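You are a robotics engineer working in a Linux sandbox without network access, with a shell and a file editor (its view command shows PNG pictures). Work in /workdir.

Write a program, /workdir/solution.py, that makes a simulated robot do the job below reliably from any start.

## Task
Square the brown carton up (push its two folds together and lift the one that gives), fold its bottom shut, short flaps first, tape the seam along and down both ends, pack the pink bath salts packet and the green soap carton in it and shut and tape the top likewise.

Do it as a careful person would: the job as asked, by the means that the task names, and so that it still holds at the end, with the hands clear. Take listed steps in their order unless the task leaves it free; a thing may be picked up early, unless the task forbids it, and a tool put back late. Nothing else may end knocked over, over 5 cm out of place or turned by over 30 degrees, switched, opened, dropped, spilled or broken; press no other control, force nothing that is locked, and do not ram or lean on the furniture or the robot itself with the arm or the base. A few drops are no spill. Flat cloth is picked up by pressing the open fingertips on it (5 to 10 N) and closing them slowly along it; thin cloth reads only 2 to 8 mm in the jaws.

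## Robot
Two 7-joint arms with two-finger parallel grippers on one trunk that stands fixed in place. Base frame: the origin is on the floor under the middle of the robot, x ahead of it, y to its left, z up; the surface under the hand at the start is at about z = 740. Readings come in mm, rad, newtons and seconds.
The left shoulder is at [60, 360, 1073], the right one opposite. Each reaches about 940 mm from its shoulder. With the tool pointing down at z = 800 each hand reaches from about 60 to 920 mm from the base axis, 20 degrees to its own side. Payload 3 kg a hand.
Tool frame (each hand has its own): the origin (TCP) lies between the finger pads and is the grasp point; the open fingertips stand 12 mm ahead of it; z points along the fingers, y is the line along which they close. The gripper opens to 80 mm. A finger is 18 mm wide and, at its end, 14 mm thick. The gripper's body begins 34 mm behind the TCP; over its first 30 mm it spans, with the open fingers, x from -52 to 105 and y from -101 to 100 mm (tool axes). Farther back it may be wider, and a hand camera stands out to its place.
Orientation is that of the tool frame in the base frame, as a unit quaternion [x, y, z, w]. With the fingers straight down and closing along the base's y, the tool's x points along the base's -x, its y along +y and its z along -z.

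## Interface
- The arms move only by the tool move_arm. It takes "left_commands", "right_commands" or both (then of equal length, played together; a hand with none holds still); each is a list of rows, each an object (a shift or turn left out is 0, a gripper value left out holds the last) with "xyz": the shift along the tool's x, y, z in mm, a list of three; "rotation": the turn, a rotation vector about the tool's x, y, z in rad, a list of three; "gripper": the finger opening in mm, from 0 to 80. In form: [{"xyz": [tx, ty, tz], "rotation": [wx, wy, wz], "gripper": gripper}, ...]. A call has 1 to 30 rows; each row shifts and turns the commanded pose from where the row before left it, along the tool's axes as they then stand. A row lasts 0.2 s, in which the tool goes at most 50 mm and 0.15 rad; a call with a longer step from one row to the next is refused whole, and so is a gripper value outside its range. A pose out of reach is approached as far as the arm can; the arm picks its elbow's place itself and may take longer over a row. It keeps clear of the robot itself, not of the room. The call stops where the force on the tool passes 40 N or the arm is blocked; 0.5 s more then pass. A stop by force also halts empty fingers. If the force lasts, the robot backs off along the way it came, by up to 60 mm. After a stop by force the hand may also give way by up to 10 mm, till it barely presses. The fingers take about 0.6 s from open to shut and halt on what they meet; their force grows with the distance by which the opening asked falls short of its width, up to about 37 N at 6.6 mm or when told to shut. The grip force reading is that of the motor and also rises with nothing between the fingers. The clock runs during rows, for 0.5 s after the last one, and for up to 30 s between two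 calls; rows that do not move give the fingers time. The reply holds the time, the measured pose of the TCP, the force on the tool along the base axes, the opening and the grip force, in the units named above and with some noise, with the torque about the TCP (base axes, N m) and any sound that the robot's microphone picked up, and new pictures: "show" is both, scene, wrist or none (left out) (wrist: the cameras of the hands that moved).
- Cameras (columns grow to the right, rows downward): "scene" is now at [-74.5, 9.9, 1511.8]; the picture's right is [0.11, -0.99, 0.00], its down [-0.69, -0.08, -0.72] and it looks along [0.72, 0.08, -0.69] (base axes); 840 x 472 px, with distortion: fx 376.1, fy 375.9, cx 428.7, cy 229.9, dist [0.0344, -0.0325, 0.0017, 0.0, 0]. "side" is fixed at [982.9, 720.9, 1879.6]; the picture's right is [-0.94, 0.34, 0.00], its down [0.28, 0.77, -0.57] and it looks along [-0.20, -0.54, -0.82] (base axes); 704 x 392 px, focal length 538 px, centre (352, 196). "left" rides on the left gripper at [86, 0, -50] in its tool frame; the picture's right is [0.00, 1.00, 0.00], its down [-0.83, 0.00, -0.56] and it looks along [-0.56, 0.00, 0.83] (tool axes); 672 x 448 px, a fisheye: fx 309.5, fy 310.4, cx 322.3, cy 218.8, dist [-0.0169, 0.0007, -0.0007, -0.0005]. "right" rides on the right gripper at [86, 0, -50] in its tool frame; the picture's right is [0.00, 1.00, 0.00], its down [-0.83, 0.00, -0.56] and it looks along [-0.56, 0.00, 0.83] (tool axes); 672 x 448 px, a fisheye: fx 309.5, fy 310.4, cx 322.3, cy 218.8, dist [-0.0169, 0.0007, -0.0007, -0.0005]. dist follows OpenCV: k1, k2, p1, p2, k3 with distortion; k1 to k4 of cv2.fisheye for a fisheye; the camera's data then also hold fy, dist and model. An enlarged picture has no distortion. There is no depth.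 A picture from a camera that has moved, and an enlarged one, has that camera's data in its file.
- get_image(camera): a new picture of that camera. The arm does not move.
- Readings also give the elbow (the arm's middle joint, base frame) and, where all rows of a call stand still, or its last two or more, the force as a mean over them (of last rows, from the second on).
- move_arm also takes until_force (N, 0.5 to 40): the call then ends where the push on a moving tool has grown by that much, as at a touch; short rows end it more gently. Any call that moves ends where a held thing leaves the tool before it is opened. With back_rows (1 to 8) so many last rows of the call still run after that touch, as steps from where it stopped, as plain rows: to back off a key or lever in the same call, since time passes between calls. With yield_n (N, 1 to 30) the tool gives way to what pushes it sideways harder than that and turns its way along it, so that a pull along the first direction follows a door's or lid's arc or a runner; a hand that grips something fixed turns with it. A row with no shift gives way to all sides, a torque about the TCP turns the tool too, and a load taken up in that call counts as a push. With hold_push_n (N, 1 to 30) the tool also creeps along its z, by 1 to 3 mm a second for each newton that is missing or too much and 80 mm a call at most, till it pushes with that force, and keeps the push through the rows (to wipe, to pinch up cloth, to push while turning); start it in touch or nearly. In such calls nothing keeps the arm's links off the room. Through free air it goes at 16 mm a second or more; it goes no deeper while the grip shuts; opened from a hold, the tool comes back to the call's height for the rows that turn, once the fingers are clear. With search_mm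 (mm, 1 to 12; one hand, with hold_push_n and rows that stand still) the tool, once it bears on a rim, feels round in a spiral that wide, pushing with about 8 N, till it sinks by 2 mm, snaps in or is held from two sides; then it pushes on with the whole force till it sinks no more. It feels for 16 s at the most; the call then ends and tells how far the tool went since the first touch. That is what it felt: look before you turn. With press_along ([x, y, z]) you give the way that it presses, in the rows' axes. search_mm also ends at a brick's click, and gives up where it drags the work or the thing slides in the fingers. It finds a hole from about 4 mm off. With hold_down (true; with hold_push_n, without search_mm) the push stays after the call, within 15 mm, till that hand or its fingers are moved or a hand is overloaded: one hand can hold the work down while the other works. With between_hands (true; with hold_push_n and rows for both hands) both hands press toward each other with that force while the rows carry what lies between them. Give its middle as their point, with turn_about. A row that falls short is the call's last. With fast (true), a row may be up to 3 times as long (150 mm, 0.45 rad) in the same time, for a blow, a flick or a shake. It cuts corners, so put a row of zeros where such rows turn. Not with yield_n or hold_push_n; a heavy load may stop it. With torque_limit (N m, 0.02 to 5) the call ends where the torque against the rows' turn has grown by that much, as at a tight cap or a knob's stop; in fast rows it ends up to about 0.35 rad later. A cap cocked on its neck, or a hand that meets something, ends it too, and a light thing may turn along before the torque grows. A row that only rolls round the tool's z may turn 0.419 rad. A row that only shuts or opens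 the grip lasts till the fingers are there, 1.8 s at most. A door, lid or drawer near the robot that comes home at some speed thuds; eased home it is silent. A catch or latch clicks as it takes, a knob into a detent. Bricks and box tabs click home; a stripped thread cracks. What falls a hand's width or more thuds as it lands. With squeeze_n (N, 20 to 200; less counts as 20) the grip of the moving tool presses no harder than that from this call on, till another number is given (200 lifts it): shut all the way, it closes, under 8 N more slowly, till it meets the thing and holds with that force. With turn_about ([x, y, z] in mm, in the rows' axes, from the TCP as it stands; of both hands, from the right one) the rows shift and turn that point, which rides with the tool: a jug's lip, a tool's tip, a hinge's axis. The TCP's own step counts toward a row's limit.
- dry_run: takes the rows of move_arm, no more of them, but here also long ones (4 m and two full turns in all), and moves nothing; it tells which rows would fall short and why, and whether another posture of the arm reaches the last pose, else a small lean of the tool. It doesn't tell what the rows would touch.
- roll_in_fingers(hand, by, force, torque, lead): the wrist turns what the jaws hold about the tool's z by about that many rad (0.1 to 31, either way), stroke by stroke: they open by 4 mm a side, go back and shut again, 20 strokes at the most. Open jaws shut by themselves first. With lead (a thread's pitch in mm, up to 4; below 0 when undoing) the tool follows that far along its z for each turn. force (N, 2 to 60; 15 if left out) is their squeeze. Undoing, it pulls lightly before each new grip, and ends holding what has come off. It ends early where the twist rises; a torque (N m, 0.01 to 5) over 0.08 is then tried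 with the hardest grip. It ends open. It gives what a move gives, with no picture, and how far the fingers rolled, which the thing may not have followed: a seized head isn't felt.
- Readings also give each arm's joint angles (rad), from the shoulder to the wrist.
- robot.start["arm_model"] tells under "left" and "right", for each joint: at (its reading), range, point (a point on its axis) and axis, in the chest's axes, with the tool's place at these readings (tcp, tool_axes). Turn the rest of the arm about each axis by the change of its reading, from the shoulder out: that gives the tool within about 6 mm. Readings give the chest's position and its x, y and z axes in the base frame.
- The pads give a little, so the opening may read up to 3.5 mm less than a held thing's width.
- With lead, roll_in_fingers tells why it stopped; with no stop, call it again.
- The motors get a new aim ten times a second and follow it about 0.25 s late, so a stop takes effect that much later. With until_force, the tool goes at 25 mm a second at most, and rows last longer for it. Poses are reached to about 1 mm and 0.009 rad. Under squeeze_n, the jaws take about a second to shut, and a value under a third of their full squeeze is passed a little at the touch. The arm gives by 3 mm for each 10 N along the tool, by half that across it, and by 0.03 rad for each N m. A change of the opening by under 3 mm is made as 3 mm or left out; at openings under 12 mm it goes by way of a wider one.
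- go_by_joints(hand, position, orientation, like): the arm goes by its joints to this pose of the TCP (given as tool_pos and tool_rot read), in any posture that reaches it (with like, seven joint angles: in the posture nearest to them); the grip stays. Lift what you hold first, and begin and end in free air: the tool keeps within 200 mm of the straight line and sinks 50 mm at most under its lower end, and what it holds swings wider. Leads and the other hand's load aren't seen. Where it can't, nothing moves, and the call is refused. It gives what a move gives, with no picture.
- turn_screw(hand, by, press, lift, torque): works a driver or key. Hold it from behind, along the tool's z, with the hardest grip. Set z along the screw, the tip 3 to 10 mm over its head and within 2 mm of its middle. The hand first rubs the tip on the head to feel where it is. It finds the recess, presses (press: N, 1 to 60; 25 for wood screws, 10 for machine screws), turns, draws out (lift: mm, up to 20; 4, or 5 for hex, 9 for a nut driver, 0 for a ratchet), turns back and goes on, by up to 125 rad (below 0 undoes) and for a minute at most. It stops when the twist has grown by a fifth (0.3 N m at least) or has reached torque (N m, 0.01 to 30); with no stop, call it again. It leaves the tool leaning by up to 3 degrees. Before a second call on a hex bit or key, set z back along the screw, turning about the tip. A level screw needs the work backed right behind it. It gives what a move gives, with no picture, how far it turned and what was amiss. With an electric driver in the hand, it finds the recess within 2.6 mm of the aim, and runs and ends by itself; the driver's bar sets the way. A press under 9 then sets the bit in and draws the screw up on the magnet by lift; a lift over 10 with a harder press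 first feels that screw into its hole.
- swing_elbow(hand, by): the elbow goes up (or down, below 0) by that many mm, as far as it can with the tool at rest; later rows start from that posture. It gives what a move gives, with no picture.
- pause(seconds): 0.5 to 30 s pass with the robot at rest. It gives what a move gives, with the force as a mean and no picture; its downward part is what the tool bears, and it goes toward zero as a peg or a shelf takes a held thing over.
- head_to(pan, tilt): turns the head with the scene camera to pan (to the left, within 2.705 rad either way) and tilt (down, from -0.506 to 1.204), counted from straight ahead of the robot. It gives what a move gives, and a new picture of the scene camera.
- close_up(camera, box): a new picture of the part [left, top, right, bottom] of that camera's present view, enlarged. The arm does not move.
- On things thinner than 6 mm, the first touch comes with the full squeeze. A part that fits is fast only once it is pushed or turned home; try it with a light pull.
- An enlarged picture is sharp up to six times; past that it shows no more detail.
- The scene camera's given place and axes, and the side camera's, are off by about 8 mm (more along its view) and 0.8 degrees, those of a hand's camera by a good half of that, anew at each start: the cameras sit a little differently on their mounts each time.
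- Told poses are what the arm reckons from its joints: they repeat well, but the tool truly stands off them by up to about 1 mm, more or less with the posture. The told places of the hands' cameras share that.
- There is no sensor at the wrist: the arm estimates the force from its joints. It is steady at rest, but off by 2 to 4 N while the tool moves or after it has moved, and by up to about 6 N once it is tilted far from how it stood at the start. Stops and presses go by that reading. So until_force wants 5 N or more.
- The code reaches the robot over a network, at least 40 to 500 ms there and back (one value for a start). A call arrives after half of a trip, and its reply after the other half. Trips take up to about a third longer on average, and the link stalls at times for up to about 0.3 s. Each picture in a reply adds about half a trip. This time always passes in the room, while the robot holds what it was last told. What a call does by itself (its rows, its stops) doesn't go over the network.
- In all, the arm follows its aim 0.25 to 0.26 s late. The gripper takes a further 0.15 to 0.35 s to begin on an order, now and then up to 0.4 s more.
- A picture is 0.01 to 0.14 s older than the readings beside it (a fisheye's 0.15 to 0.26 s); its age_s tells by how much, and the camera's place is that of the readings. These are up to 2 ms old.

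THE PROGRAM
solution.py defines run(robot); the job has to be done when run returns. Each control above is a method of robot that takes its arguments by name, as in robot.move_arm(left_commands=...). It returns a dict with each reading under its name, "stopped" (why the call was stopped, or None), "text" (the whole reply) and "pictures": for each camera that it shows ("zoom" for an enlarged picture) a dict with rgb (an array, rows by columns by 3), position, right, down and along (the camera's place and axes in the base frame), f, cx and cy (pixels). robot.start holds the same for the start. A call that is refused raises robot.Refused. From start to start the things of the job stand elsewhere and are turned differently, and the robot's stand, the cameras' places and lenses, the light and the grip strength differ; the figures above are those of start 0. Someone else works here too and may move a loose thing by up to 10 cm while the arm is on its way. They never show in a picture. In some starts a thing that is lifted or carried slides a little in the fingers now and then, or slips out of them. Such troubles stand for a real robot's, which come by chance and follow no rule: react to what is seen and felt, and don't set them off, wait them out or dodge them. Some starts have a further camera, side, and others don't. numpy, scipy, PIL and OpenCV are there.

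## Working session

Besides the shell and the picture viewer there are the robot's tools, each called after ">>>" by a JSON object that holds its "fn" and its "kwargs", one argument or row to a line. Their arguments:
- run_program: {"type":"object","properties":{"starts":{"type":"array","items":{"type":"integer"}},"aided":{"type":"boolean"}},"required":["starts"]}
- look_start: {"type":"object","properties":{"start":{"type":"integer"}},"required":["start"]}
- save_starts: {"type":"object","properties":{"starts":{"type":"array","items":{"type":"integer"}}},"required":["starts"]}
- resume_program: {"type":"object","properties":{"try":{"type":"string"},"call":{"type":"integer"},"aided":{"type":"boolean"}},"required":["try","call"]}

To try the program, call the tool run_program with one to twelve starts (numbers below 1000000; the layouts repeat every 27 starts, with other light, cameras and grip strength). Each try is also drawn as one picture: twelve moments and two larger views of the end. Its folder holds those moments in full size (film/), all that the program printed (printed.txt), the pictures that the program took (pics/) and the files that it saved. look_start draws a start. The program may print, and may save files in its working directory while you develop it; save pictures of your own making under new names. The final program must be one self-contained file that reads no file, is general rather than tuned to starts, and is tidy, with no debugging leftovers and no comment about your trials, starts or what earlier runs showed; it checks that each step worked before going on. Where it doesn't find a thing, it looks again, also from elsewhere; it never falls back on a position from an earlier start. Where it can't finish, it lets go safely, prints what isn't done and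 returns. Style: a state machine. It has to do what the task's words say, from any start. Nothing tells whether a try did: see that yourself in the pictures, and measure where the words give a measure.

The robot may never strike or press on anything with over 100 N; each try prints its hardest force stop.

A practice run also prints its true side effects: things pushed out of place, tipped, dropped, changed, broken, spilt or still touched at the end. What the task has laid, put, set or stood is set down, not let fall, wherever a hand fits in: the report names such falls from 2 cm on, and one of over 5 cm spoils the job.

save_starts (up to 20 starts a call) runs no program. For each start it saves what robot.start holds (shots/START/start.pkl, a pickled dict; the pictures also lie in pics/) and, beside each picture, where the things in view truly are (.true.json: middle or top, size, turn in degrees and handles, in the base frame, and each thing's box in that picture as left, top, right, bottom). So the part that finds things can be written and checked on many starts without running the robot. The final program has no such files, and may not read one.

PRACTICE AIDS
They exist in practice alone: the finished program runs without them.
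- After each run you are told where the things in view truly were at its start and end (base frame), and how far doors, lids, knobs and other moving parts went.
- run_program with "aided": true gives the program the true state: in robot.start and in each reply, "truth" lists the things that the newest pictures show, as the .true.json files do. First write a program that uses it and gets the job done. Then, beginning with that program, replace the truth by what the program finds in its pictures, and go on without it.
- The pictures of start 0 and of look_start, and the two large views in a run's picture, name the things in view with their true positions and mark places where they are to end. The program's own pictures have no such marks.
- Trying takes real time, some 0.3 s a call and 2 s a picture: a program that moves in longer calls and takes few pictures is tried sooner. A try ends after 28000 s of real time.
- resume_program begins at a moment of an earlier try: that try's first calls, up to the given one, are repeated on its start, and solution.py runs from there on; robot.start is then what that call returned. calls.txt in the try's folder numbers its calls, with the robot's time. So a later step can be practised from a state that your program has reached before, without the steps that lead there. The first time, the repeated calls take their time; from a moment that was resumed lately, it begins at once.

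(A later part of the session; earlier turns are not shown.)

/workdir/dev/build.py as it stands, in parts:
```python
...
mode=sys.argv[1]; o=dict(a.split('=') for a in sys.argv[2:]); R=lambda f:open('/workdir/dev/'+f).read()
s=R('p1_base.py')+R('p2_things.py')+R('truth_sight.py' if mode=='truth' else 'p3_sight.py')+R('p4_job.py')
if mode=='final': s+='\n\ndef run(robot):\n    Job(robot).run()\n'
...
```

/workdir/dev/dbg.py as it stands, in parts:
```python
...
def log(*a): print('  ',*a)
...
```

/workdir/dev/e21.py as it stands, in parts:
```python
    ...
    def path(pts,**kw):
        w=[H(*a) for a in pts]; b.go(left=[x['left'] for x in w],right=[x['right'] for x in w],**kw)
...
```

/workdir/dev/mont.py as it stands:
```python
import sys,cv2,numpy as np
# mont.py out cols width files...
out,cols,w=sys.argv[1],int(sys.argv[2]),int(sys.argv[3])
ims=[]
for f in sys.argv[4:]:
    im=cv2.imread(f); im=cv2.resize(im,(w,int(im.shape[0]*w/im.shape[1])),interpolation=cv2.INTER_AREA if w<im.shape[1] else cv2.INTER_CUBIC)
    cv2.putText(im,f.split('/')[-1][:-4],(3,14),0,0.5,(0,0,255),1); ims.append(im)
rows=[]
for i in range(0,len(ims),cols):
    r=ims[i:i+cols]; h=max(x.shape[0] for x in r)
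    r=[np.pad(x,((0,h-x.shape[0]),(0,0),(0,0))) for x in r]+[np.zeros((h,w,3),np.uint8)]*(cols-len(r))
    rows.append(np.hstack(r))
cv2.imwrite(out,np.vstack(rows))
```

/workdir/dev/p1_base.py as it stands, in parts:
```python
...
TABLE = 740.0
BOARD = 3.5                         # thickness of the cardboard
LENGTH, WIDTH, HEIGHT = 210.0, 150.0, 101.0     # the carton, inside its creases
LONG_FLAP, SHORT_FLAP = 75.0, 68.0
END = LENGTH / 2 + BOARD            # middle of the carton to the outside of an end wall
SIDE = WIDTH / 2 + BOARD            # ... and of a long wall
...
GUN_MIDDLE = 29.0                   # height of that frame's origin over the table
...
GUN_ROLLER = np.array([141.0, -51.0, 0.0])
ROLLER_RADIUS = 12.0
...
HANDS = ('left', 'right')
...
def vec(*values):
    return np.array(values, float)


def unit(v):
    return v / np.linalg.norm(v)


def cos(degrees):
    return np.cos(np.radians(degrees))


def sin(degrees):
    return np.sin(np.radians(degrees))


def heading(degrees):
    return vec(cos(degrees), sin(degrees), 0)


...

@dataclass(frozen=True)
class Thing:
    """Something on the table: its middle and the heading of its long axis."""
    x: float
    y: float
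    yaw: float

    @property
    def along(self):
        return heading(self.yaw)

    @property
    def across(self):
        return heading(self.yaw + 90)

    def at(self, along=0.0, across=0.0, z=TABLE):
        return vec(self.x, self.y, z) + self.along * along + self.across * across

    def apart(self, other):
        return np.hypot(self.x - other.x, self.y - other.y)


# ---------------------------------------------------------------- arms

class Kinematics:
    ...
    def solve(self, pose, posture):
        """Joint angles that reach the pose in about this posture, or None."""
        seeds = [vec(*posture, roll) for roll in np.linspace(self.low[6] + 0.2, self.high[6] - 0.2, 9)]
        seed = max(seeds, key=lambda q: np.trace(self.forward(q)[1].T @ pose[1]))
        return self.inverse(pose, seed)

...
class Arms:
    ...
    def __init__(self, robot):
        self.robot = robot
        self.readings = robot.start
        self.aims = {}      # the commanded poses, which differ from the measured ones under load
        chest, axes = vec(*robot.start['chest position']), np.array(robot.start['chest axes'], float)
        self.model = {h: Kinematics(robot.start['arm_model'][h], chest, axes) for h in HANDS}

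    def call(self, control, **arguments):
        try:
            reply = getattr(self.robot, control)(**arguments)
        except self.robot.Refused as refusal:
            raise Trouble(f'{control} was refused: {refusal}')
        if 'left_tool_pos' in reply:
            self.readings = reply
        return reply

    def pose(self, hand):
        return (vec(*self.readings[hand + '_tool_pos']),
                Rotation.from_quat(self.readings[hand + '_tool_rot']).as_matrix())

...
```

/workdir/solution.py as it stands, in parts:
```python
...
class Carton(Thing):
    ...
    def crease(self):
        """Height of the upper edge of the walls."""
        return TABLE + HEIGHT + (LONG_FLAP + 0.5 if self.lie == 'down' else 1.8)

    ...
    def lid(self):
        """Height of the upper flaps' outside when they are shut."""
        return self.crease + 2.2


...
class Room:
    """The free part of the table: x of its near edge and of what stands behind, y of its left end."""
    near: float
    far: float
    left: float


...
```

View /tmp/m.png

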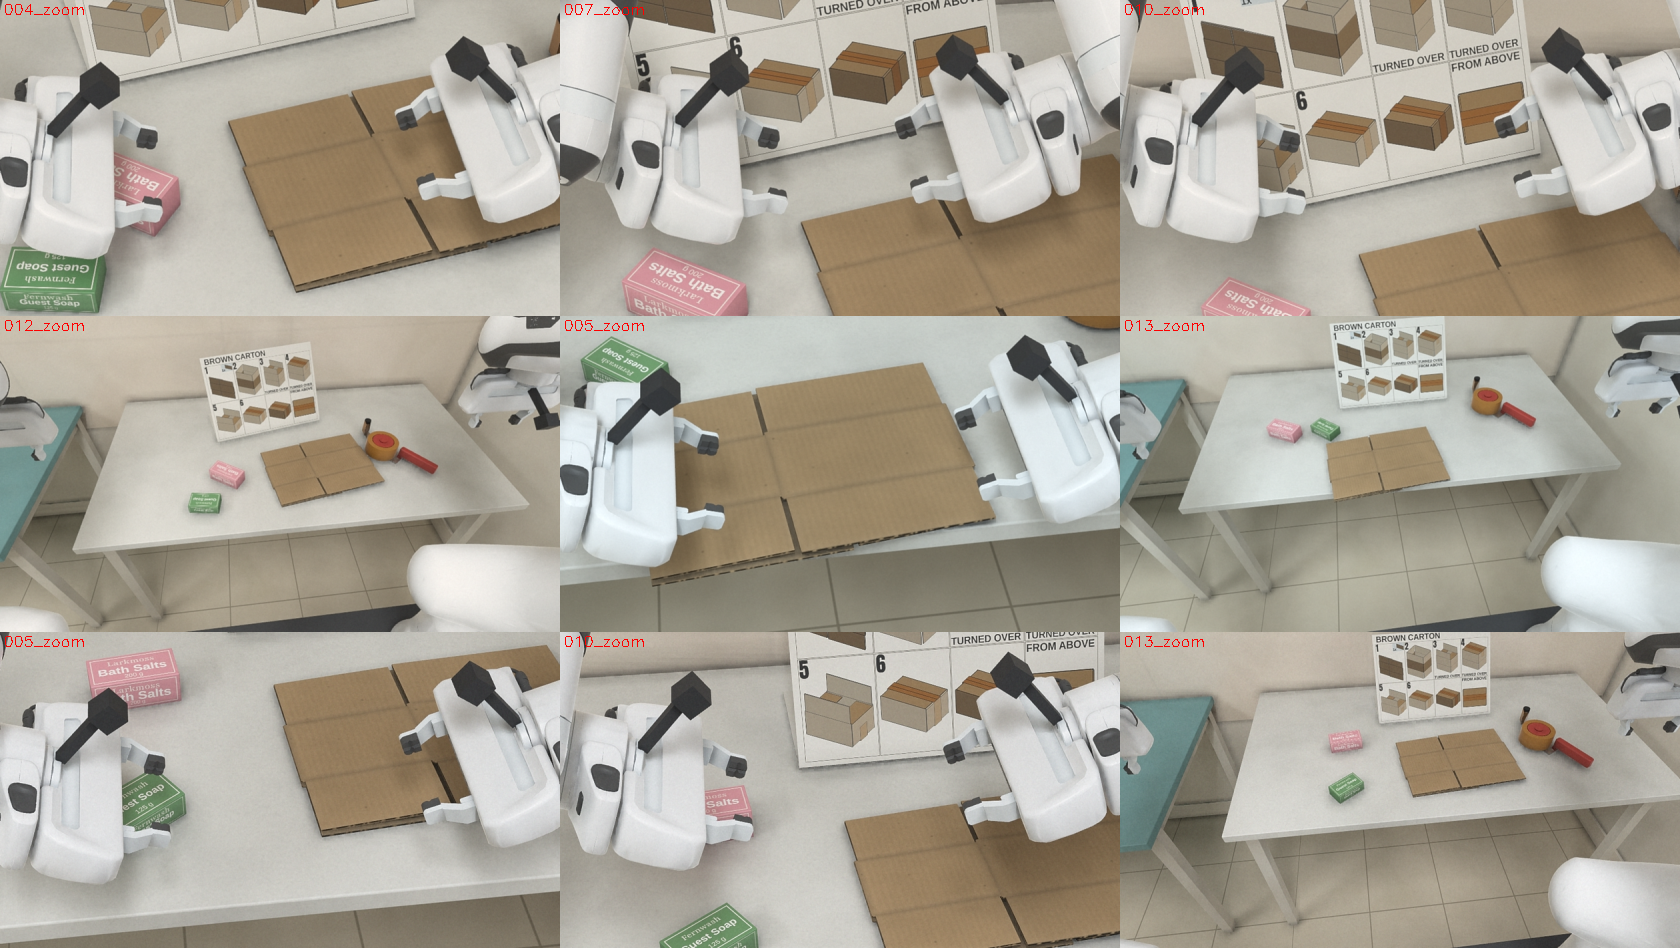

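```bash
cd /workdir/runs/044_start1/pics; python3 ../../../dev/mont.py /tmp/m2.png 5 380 015_zoom.png 016_zoom.png 065_zoom.png 086_zoom.png 098_zoom.png 109_zoom.png 119_zoom.png 128_zoom.png 140_zoom.png 156_zoom.png 176_zoom.png 188_zoom.png 195_zoom.png 214_zoom.png 250_zoom.png 259_zoom.png 270_zoom.png 278_zoom.png 304_zoom.png 323_zoom.png
```

```text
(no output)
```

View /tmp/m2.png

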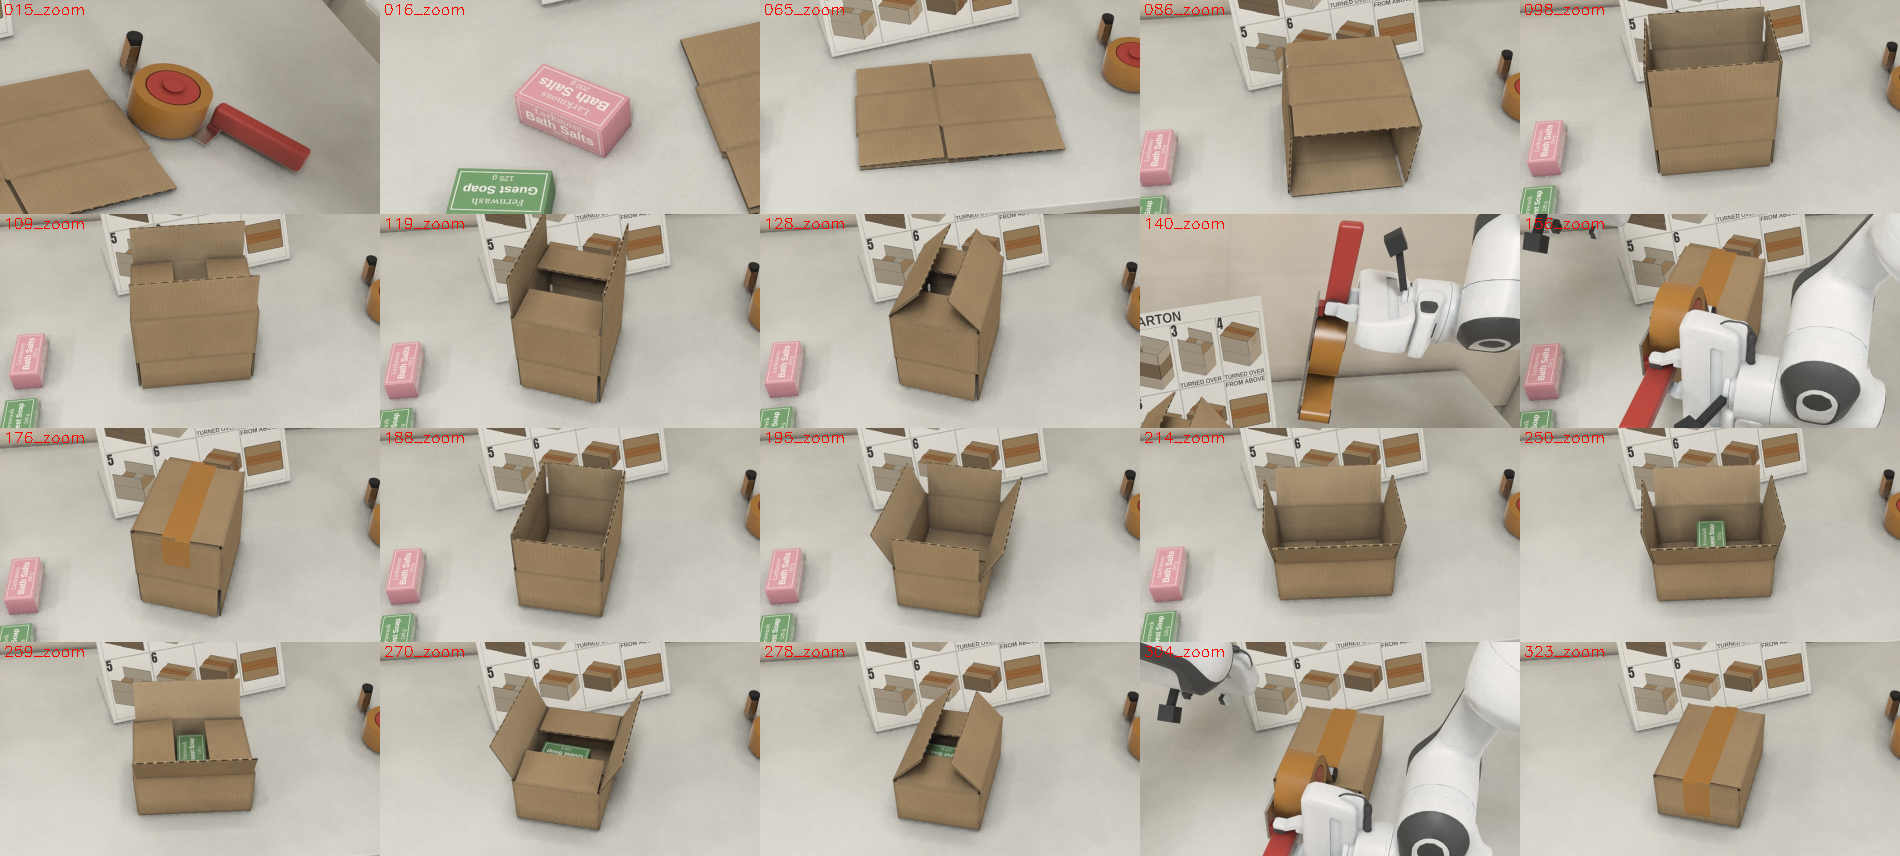

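```bash
cd /workdir/runs/044_start1/pics; python3 - <<'E'
import cv2,numpy as np
a=cv2.imread('004_zoom.png'); b=cv2.imread('015_zoom.png'); c=cv2.imread('../../044_start8/pics/005_zoom.png')
A=cv2.resize(a[80:350,40:300],None,fx=3,fy=3,interpolation=cv2.INTER_CUBIC); B=cv2.resize(b[50:400,240:720],None,fx=810/350,fy=810/350,interpolation=cv2.INTER_CUBIC)
cv2.imwrite('/tmp/m.png',np.hstack([A,B[:810]]))
E
cat /workdir/dev/e11.py | head -30; python3 - <<'E'
import pickle
d=pickle.load(open('/workdir/runs/044_start1/look_004.pkl','rb')); print(d['kind'],{k:v for k,v in d['pics']['zoom'].items() if k!='rgb'})
import glob
for f in sorted(glob.glob('/workdir/runs/044_start1/look_*.pkl'))[:9]:
    d=pickle.load(open(f,'rb')); print(f[-7:],d['kind'],list(d['pics']),len(d['truth']))
d=pickle.load(open(f,'rb')); 
for n,t in pickle.load(open(sorted(glob.glob('/workdir/runs/044_start1/look_*.pkl'))[3],'rb'))['truth'].items(): print(n,t.get('size'))
E
```

```text
def run(robot):
    b=Bot(robot); b.note(robot.pause(seconds=0.5))
    ROL=V(-181,-34.5,-3)
    def pose(c,e):
        a=np.radians(e); gx=X*np.cos(a)-Z*np.sin(a); R=frame(Y,x=-gx)
        return c-R@ROL,R
    c=V(810,-145,762)
    b.go(left=(V(720,150,900),None))
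    def st(k,c):
        b.show(k,''); print(b.last['right_wrist_torque'],b.last['right_opening'],[l for l in b.last['text'].split('\n') if (':' not in l[:24] or 'sound' in l) and 'allow' not in l][:3]); b.zoom_at('left',c+V(30,0,20),90)
    b.go(right=pose(c+Z*40,60),step=20)
    b.go(right=pose(c-Z*4,60),hold=3,step=5); st('press',c)
    for i in range(1,4):
        b.go(right=pose(c-Z*4-X*40*i,60),step=10,hold=3); st(i,c-X*40*i)
    c=c-X*120
    b.go(right=pose(c+Z*15,60),hold=3,step=8); st('up',c)
    b.go(right=pose(c+Z*50,60),hold=3,step=8); st('up',c)
    print(list(b.truth)[-3:])
fingers {'position': array([ -76.6,  -10.4, 1508.4]), 'right': array([-0.1184, -0.993 ,  0.    ]), 'down': array([-0.7114,  0.0848, -0.6977]), 'along': array([ 0.6927, -0.0826, -0.7164]), 'f': 1465.8, 'cx': 385.7, 'cy': 243.2, 'age_s': 0.044}
004.pkl fingers ['zoom'] 0
006.pkl fingers ['zoom'] 0
008.pkl fingers ['zoom'] 0
011.pkl survey ['zoom', 'scene'] 7
012.pkl brown ['zoom'] 7
013.pkl red ['zoom'] 7
014.pkl pink ['zoom'] 7
015.pkl green ['zoom'] 7
018.pkl packet ['left'] 12
brown carton [210.0, 101.0, 4.0]
pink bath salts packet [105.0, 52.0, 42.0]
brown carton inside [198.0, 138.0]
green soap carton [90.0, 54.0, 32.0]
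brown carton back bottom flap None
brown carton right bottom flap None
red tape gun [307.0, 125.0, 58.0]
```

View /tmp/m.png

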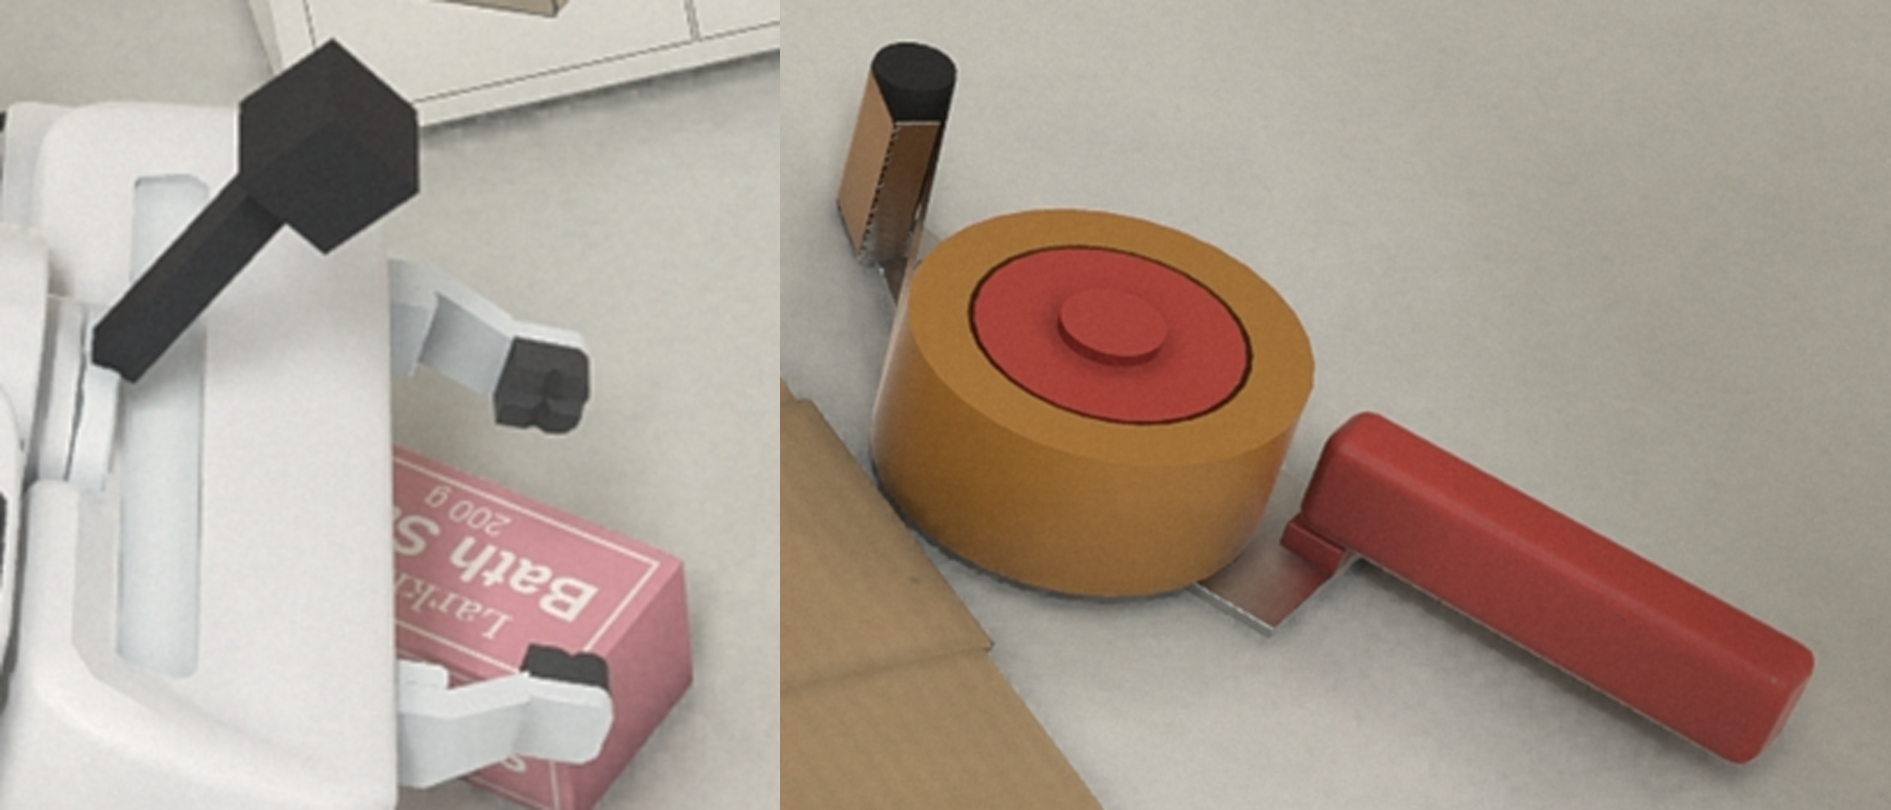

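```bash
cd /workdir/dev; cat > p2_things.py <<'E'


# ---------------------------------------------------------------- the things of the job

def block(xs, ys, zs):
    return np.array([(x, y, z) for x in xs for y in ys for z in zs], float)


def cylinder(x, y, radius, zs):
    return np.array([(x + radius * cos(a), y + radius * sin(a), z) for a in range(0, 360, 15) for z in zs])


def rounded(xs, ys, zs, by):
    """A block with its edges taken off."""
    inner = [np.array(span) + (by, -by) for span in (xs, ys, zs)]
    return np.vstack([block(xs, *inner[1:]), block(inner[0], ys, inner[2]), block(*inner[:2], zs)])


@dataclass(frozen=True)
class Thing:
    """Something on the table: its middle and the heading of its long axis."""
    x: float
    y: float
    yaw: float

    @property
    def along(self):
        return heading(self.yaw)

    @property
    def across(self):
        return heading(self.yaw + 90)

    def at(self, along=0.0, across=0.0, z=TABLE):
        return vec(self.x, self.y, z) + self.along * along + self.across * across

    def apart(self, other):
        return np.hypot(self.x - other.x, self.y - other.y)

    def moved(self, to):
        return replace(self, x=to.x, y=to.y, yaw=to.yaw)


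@dataclass(frozen=True)
class Carton(Thing):
    """lie: 'flat', 'lying' (opened, on a long wall), 'down' (bottom up) or 'up'.

    The flap angles are those of the upper flaps, inward from upright: the long ones on the
    side of -across and +across, the short ones at the end of -along and +along.
    """
    lie: str = 'flat'
    corner: float = 90.0
    long: tuple = (0.0, 0.0)
    short: tuple = (0.0, 0.0)

    @property
    def crease(self):
        """Height of the upper edge of the walls."""
        return TABLE + HEIGHT + (LONG_FLAP - 1 if self.lie == 'down' else 1.8)

    @property
    def lid(self):
        """Height of the upper flaps' outside when they are shut."""
        return self.crease + 2.2

    def parts(self):
        """Its boards, each as the corners of a convex body."""
        half = (-BOARD / 2, BOARD / 2)
        reach = HEIGHT / 2 + LONG_FLAP
        if self.lie in ('flat', 'lying'):
            slant = vec(0.999, 0, 0.06) if self.lie == 'flat' else vec(cos(self.corner), 0, sin(self.corner))
            fold = self.at(-(LENGTH + WIDTH * slant[0]) / 2, z=TABLE + BOARD / 2 + 0.3)
            axes = np.array([self.along, self.across, Z])
            shift = (vec(WIDTH * slant[0], 0, (WIDTH + BOARD) * slant[2])) @ axes
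            floor = block((0, LENGTH), (-reach, reach), half) @ axes + fold
            ends = [np.vstack([edge, edge + shift]) for edge in
                    (block((x - BOARD * slant[2], x + BOARD * slant[2] * (x > 0)), (3 - reach, reach - 3), (0,))
                     @ axes + fold for x in (0, LENGTH))]
            return [floor, floor + shift, *ends]
        sideways = heading(self.yaw + self.corner)
        top = self.at(z=self.crease)
        parts = [block((-END, END), (-SIDE, SIDE), (-HEIGHT - 1, 0)) @ np.array([self.along, sideways, Z]) + top]
        hinges = [(side * sideways, WIDTH, self.along, LENGTH, 0, angle) for side, angle in zip((-1, 1), self.long)]
        hinges += [(side * self.along, LENGTH, sideways, WIDTH, BOARD, angle) for side, angle in zip((-1, 1), self.short)]
        for outward, span, hinge, width, sunk, angle in hinges:
            flap = block((3 - width / 2, width / 2 - 3), (0, LONG_FLAP), half)
            middle = top + outward * (span + BOARD) / 2
            parts.append(flap @ np.array([hinge, Z * cos(angle) - outward * sin(angle),
                                          Z * sin(angle) + outward * cos(angle)]) + middle - Z * sunk)
            if self.lie == 'down':
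                parts.append(flap @ np.array([hinge, -Z, outward]) + middle - Z * (HEIGHT - 1 - sunk))
        return parts


@dataclass(frozen=True)
class Packet(Thing):
    size: tuple = (0.0, 0.0, 0.0)       # along, across and up, as it lies
    floor: float = TABLE

    def parts(self):
        return [np.array([self.at(a * self.size[0] / 2, b * self.size[1] / 2, self.floor + c * self.size[2])
                          for a, b, c in block((-1, 1), (-1, 1), (0, 1))])]

    def distance(self, points):
        local = (points - self.at(z=self.floor + self.size[2] / 2)) @ np.array([self.along, self.across, Z]).T
        return np.linalg.norm(np.maximum(np.abs(local) - vec(*self.size) / 2, 0), axis=1).min()


@dataclass(frozen=True)
class Gun(Thing):
    plate_up: bool = False

    HANDLE = rounded((-153, -25), (-27.5, -5.5), (-16, 16), 2.5)
    ROLL = cylinder(34, 9, 54, (-24, 24))
    ROLLER = cylinder(*GUN_ROLLER[:2], ROLLER_RADIUS, (-24, 29))

    @property
    def pose(self):
        side = -1 if self.plate_up else 1
        return self.at(z=TABLE + GUN_MIDDLE), np.column_stack([self.along, self.across * side, Z * side])

    def parts(self):
        place, axes = self.pose
        return [part @ axes.T + place for part in (self.HANDLE, self.ROLL, self.ROLLER)]


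@dataclass(frozen=True)
class Room:
    """The free part of the table: x of its near edge and of what stands behind, y of its left end."""
    near: float
    far: float
    left: float
E
python3 - <<'E'
s=open('/workdir/dev/p1_base.py').read()
a=s.index("@dataclass(frozen=True)\nclass Thing"); b=s.index("# ---------------------------------------------------------------- arms")
s=s[:a]+s[b:]
s=s.replace("LONG_FLAP, SHORT_FLAP = 75.0, 68.0","LONG_FLAP, SHORT_FLAP = 76.5, 73.0           # above the walls")
open('/workdir/dev/p1_base.py','w').write(s)
E
cat > p3a_fit.py <<'E'


# ---------------------------------------------------------------- pictures

def ramp(values, low, high):
    return np.clip((values - low) / (high - low), 0, 1)


class View:
    """An enlarged picture, its colours taken against the table's white."""

    def __init__(self, picture, white, error=np.zeros(6)):
        self.picture, self.error = picture, error
        self.height, self.width = picture['rgb'].shape[:2]
        self.colour = cv2.GaussianBlur(picture['rgb'].astype(np.float32), (0, 0), 0.7) / np.float32(white)

    def camera(self, error=None):
        """The camera's place and axes, put right by a shift and by a turn in degrees."""
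        error = self.error if error is None else error
        axes = np.array([self.picture[k] for k in ('right', 'down', 'along')], float)
        u, _, vt = np.linalg.svd(axes)
        return self.picture['position'] + error[:3], u @ vt @ Rotation.from_rotvec(error[3:], degrees=True).as_matrix().T

    def project(self, parts, error=None):
        place, axes = self.camera(error)
        centre = vec(self.picture['cx'], self.picture['cy']) - 0.5
        rays = [(np.asarray(part) - place) @ axes.T for part in parts]
        return [ray[..., :2] / ray[..., 2:] * self.picture['f'] + centre for ray in rays]

    def ground(self, pixel, z):
        place, axes = self.camera()
        ray = vec(*(pixel + 0.5 - vec(self.picture['cx'], self.picture['cy'])), self.picture['f']) @ axes
        return place + ray * (z - place[2]) / ray[2]

    def ink(self, kind):
        """For each pixel, from 0 to 1, how much it looks like this stuff."""
        r, g, b = np.log(np.moveaxis(self.colour, 2, 0) + 0.03)
        dark = ramp(self.colour.max(axis=2), 0.55, 0.3)
        if kind == 'black':
            return dark * ramp(r - b, 0.35, 0.2)
        if kind == 'pink':
            return ramp(r - g, 0.06, 0.22) * ramp(g - b, 0.12, 0.04)
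        if kind == 'green':
            return ramp(g - r, 0.06, 0.26) * ramp(g - b, 0.03, 0.13)
        if kind == 'gun':
            return np.maximum(ramp(r - b, 0.3, 0.8), dark)
        if kind == 'tape':
            return ramp(r - b, 0.72, 0.9) * ramp(g - b, 0.2, 0.3)
        if kind == 'table':
            return ramp(np.maximum(abs(r - b), abs(r - g)), 0.14, 0.08) * ramp(self.colour.min(axis=2), 0.45, 0.6)
        return np.maximum(ramp(r - b, 0.1, 0.42) * ramp(g - b, 0.0, 0.08) * ramp(r - g, -0.05, 0.03), dark)

    def cover(self, parts, scale=1.0):
        return draw([p * scale for p in self.project(parts)], (round(self.height * scale), round(self.width * scale)))


def draw(parts, shape):
    mask = np.zeros(shape, np.uint8)
    for pixels in parts:
        cv2.fillConvexPoly(mask, cv2.convexHull(np.round(pixels * 8).astype(np.int32)), 1, shift=3)
    return mask


def sample(image, pixels):
    pixels = pixels.astype(np.float32)
    return cv2.remap(image.astype(np.float32), pixels[..., 0], pixels[..., 1], cv2.INTER_LINEAR,
                     borderMode=cv2.BORDER_REPLICATE)


class Outline:
    """Points on the outline of convex parts in a picture, and the edges of the ink near them."""

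    def __init__(self, parts, ink, reach):
        corners, ends, first = np.vstack(parts), [], 0
        for pixels in parts:
            hull = first + cv2.convexHull(pixels.astype(np.float32), returnPoints=False)[:, 0]
            for a, b in zip(hull, np.roll(hull, -1)):
                count = int(np.linalg.norm(corners[b] - corners[a]) / 4 + 0.5)
                ends += [(a, b, (i + 0.5) / count) for i in range(count)]
            first += len(pixels)
        a, b, share = np.array(ends).T
        self.a, self.b, self.share = a.astype(int), b.astype(int), share[:, None]
        points, side = self.points(parts), corners[self.b] - corners[self.a]
        self.normals = side[:, ::-1] * (1, -1) / np.linalg.norm(side, axis=1)[:, None]
        outside = sample(draw(parts, ink.shape), points[:, None] + self.normals[:, None] * [[2.5], [5]]).max(axis=1) < 0.3
        self.seen = outside & np.all((points > 3) & (points < np.array(ink.shape[::-1]) - 4), axis=1)

        offsets = np.arange(-reach - 3, reach + 3.1, 0.5)
        profiles = sample(ink, points[:, None] + self.normals[:, None] * offsets[:, None])
        kernel = np.float32([[1, 2, 3, 4, 4, 3, 0, -3, -4, -4, -3, -2, -1]]) / 17
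        steps = cv2.filter2D(profiles, -1, kernel, borderType=cv2.BORDER_REPLICATE)
        best = 6 + np.argmax((steps * (1 - 0.4 * (offsets / reach) ** 2))[:, 6:-6], axis=1)
        before, peak, after = (steps[np.arange(len(best)), best + i] for i in (-1, 0, 1))
        self.found = offsets[best] + 0.5 * np.clip((after - before) / np.maximum(2 * (2 * peak - before - after), 1e-3), -1, 1)
        self.weights = ramp(peak, 0.15, 0.5) * self.seen
        self.edges = (points * self.normals).sum(axis=1) + self.found

    def points(self, parts):
        corners = np.vstack(parts)
        return corners[self.a] * (1 - self.share) + corners[self.b] * self.share

    def misses(self, parts):
        return (self.points(parts) * self.normals).sum(axis=1) - self.edges


def fit(drawn, inks, guess, spread, reaches=(16, 12, 8, 5, 3, 3)):
    """Fits numbers so that the parts drawn from them, in each picture, match the ink's edges.

    Returns the numbers, and the share of the outlines that then lies on an edge.
    """
    guess, spread = vec(*guess), vec(*spread)
    numbers = guess.copy()
    for reach in reaches:
        outlines = [Outline(parts, ink, reach) for parts, ink in zip(drawn(numbers), inks)]

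        def misses(trial):
            return np.concatenate([o.misses(parts) for o, parts in zip(outlines, drawn(trial))])

        miss, weights = misses(numbers), np.concatenate([o.weights for o in outlines])
        slopes = np.column_stack([(misses(numbers + step) - miss) / 0.01 for step in np.diag(spread) * 0.01])
        change, prior = np.zeros(len(guess)), (numbers - guess) / spread
        for scale in (reach, reach / 2, reach / 3, reach / 3):
            pull = slopes.T * weights / (1 + ((miss + slopes @ change) / scale) ** 2) ** 2 / 10
            change = -np.linalg.solve(pull @ slopes + np.eye(len(guess)), pull @ miss + prior)
        numbers += change * spread
    hits = (abs(miss + slopes @ change) < 2) & (weights > 0.3)
    return numbers, hits.sum() / max(1, sum(o.seen.sum() for o in outlines))


def search(view, ink, candidates, radius):
    """Slides each candidate's outline over the ink. Returns the one that covers it best, in its place."""
    scale = min(1.0, 220 / view.width)
    votes = cv2.resize(ink.astype(np.float32), None, fx=scale, fy=scale, interpolation=cv2.INTER_AREA) * 2 - 1
    rows, columns = np.indices(votes.shape)
    best = []
    for thing in candidates:
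        parts = thing.parts()
        middle = thing.at(z=np.vstack(parts)[:, 2].mean())
        anchor = view.project([middle])[0] * scale
        pixels = [p * scale - anchor for p in view.project(parts)]
        half = int(np.abs(np.vstack(pixels)).max()) + 2
        mask = draw([p + half for p in pixels], (2 * half + 1, 2 * half + 1))
        scores = cv2.filter2D(votes, -1, mask.astype(np.float32), borderType=cv2.BORDER_CONSTANT)
        within = radius * scale * view.picture['f'] / np.linalg.norm(middle - view.camera()[0])
        scores[np.hypot(columns - anchor[0], rows - anchor[1]) > within] = -np.inf
        row, column = np.unravel_index(np.argmax(scores), scores.shape)
        x, y, _ = view.ground(vec(column, row) / scale, middle[2])
        best.append((scores[row, column], replace(thing, x=x, y=y)))
    return max(best, key=lambda b: b[0])[1]
E
cat > vt.py <<'E'
# offline vision helpers
import pickle,glob,json,numpy as np,cv2,os
G={}; 
for f in ('p1_base.py','p2_things.py','p3a_fit.py','p3_sight.py'):
    if os.path.exists('/workdir/dev/'+f): exec(open('/workdir/dev/'+f).read(),G)
globals().update({k:v for k,v in G.items() if not k.startswith('__')})
np.set_printoptions(precision=2,suppress=True,linewidth=200)
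def load(f):
    d=pickle.load(open(f,'rb'))
    for p in d['pics'].values(): p['rgb']=cv2.imdecode(np.frombuffer(p['rgb'],np.uint8),1)
    d['file']=f; return d
def looks(run): return [load(f) for f in sorted(glob.glob(f'/workdir/runs/{run}/look_*.pkl'))]
def pose(d,h): return vec(*d['readings'][h+'_tool_pos']),Rotation.from_quat(d['readings'][h+'_tool_rot']).as_matrix()
def overlay(view,parts,label='',ink=None):
    im=np.ascontiguousarray(view.picture['rgb'][...,::-1]) if ink is None else cv2.cvtColor((ink*255).astype(np.uint8),8)
    o=Outline(parts,np.zeros(im.shape[:2],np.float32),3)
    for p in o.points(parts)[o.seen]: cv2.circle(im,tuple(int(round(v*8)) for v in p),4,(255,255,0),-1,cv2.LINE_AA,3)
    cv2.putText(im,label,(3,im.shape[0]-8),0,0.8,(0,0,255),2); return im
def sheet(ims,out,cols,w):
    ims=[cv2.resize(i,(w,int(i.shape[0]*w/i.shape[1])),interpolation=cv2.INTER_AREA) for i in ims]; rows=[]
    for i in range(0,len(ims),cols):
        r=ims[i:i+cols]; h=max(x.shape[0] for x in r); rows.append(np.hstack([np.pad(x,((0,h-x.shape[0]),(0,0),(0,0))) for x in r]+[np.zeros((h,w,3),np.uint8)]*(cols-len(r))))
    cv2.imwrite(out,np.vstack(rows))
E
cat > /tmp/c1.py <<'E'
import sys; sys.path.insert(0,'/workdir/dev')
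from vt import *
al,up=vec(-0.56,0,0.83),vec(0.83,0,0.56); al,up=unit(al),unit(up)
def marks(m,opening=80):
    cube=block((-1,1),(-1,1),(-1,1))*m[3]@np.array([up,Y,al])+vec(m[0],m[1],m[2])
    return cube
def pad(m,side): return rounded((-m[0],m[0]),sorted((side*(40+m[1]),side*(40+m[2]))),(m[3],m[4]),1.5)
for run in('044_start1','044_start0','044_start8'):
    L=[d for d in looks(run) if d['kind']=='fingers']
    white=np.percentile(np.vstack([d['pics']['zoom']['rgb'].reshape(-1,3) for d in L]),70,axis=0)
    V=[View(d['pics']['zoom'],white) for d in L]; inks=[v.ink('black') for v in V]
    def drawn(p):
        out=[]
        for v,d in zip(V,L):
            parts=[]
            for i,h in enumerate(HANDS):
                pl,ax=pose(d,h); parts+=[marks([*p[6+3*i:9+3*i],p[12]])@ax.T+pl, pad(p[13:18],np.sign(ax[0,1]))@ax.T+pl]
            out.append(v.project(parts,p[:6]))
        return out
    g=[0]*6+[95.6,0,-64.4]*2+[12.5]+[9,0,8,-9,12]
    # coarse: common shift
    best=max(((a,b) for a in np.arange(-3,3.1,.3) for b in np.arange(-3,3.1,.3)),key=lambda ab:sum((draw(P,k.shape)*k).sum() for P,k in zip(drawn(vec(0,0,0,*(V[0].camera()[1][0]*ab[0]+V[0].camera()[1][1]*ab[1]),*g[6:])),inks)))
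    g[3:6]=V[0].camera()[1][0]*best[0]+V[0].camera()[1][1]*best[1]
    p,q=fit(drawn,inks,g,[8,8,8,1,1,1]+[3]*6+[1]+[1,0.3,2,2,0.3])
    print(run,white,p[:6],p[6:12],p[12:],q)
    sheet([overlay(v,P) for v,P in zip(V,drawn(p))]+[overlay(V[0],drawn(p)[0],ink=inks[0])],'/tmp/m.png',2,840)
E
python3 /tmp/c1.py
```

```text
044_start1 [203. 200. 191.] [-6.9   0.15  0.9  -0.01 -0.34  0.21] [ 93.35   0.66 -66.13  93.39  -0.84 -66.02] [11.63  9.23  0.01  8.84 -5.55 11.88] 0.918859649122807
044_start0 [197. 203. 200.] [ 2.47  3.   -2.35  0.44  0.53 -0.36] [ 93.33   1.44 -66.23  93.38  -1.33 -66.41] [11.58  9.22  0.01  8.62 -5.75 11.9 ] 0.9188034188034188
044_start8 [199. 197. 192.] [-5.19  2.34 -0.3   0.2  -0.02  0.49] [ 93.34   0.78 -65.96  93.27  -0.99 -65.78] [11.65  9.26  0.    9.07 -5.42 11.91] 0.9321663019693655
```

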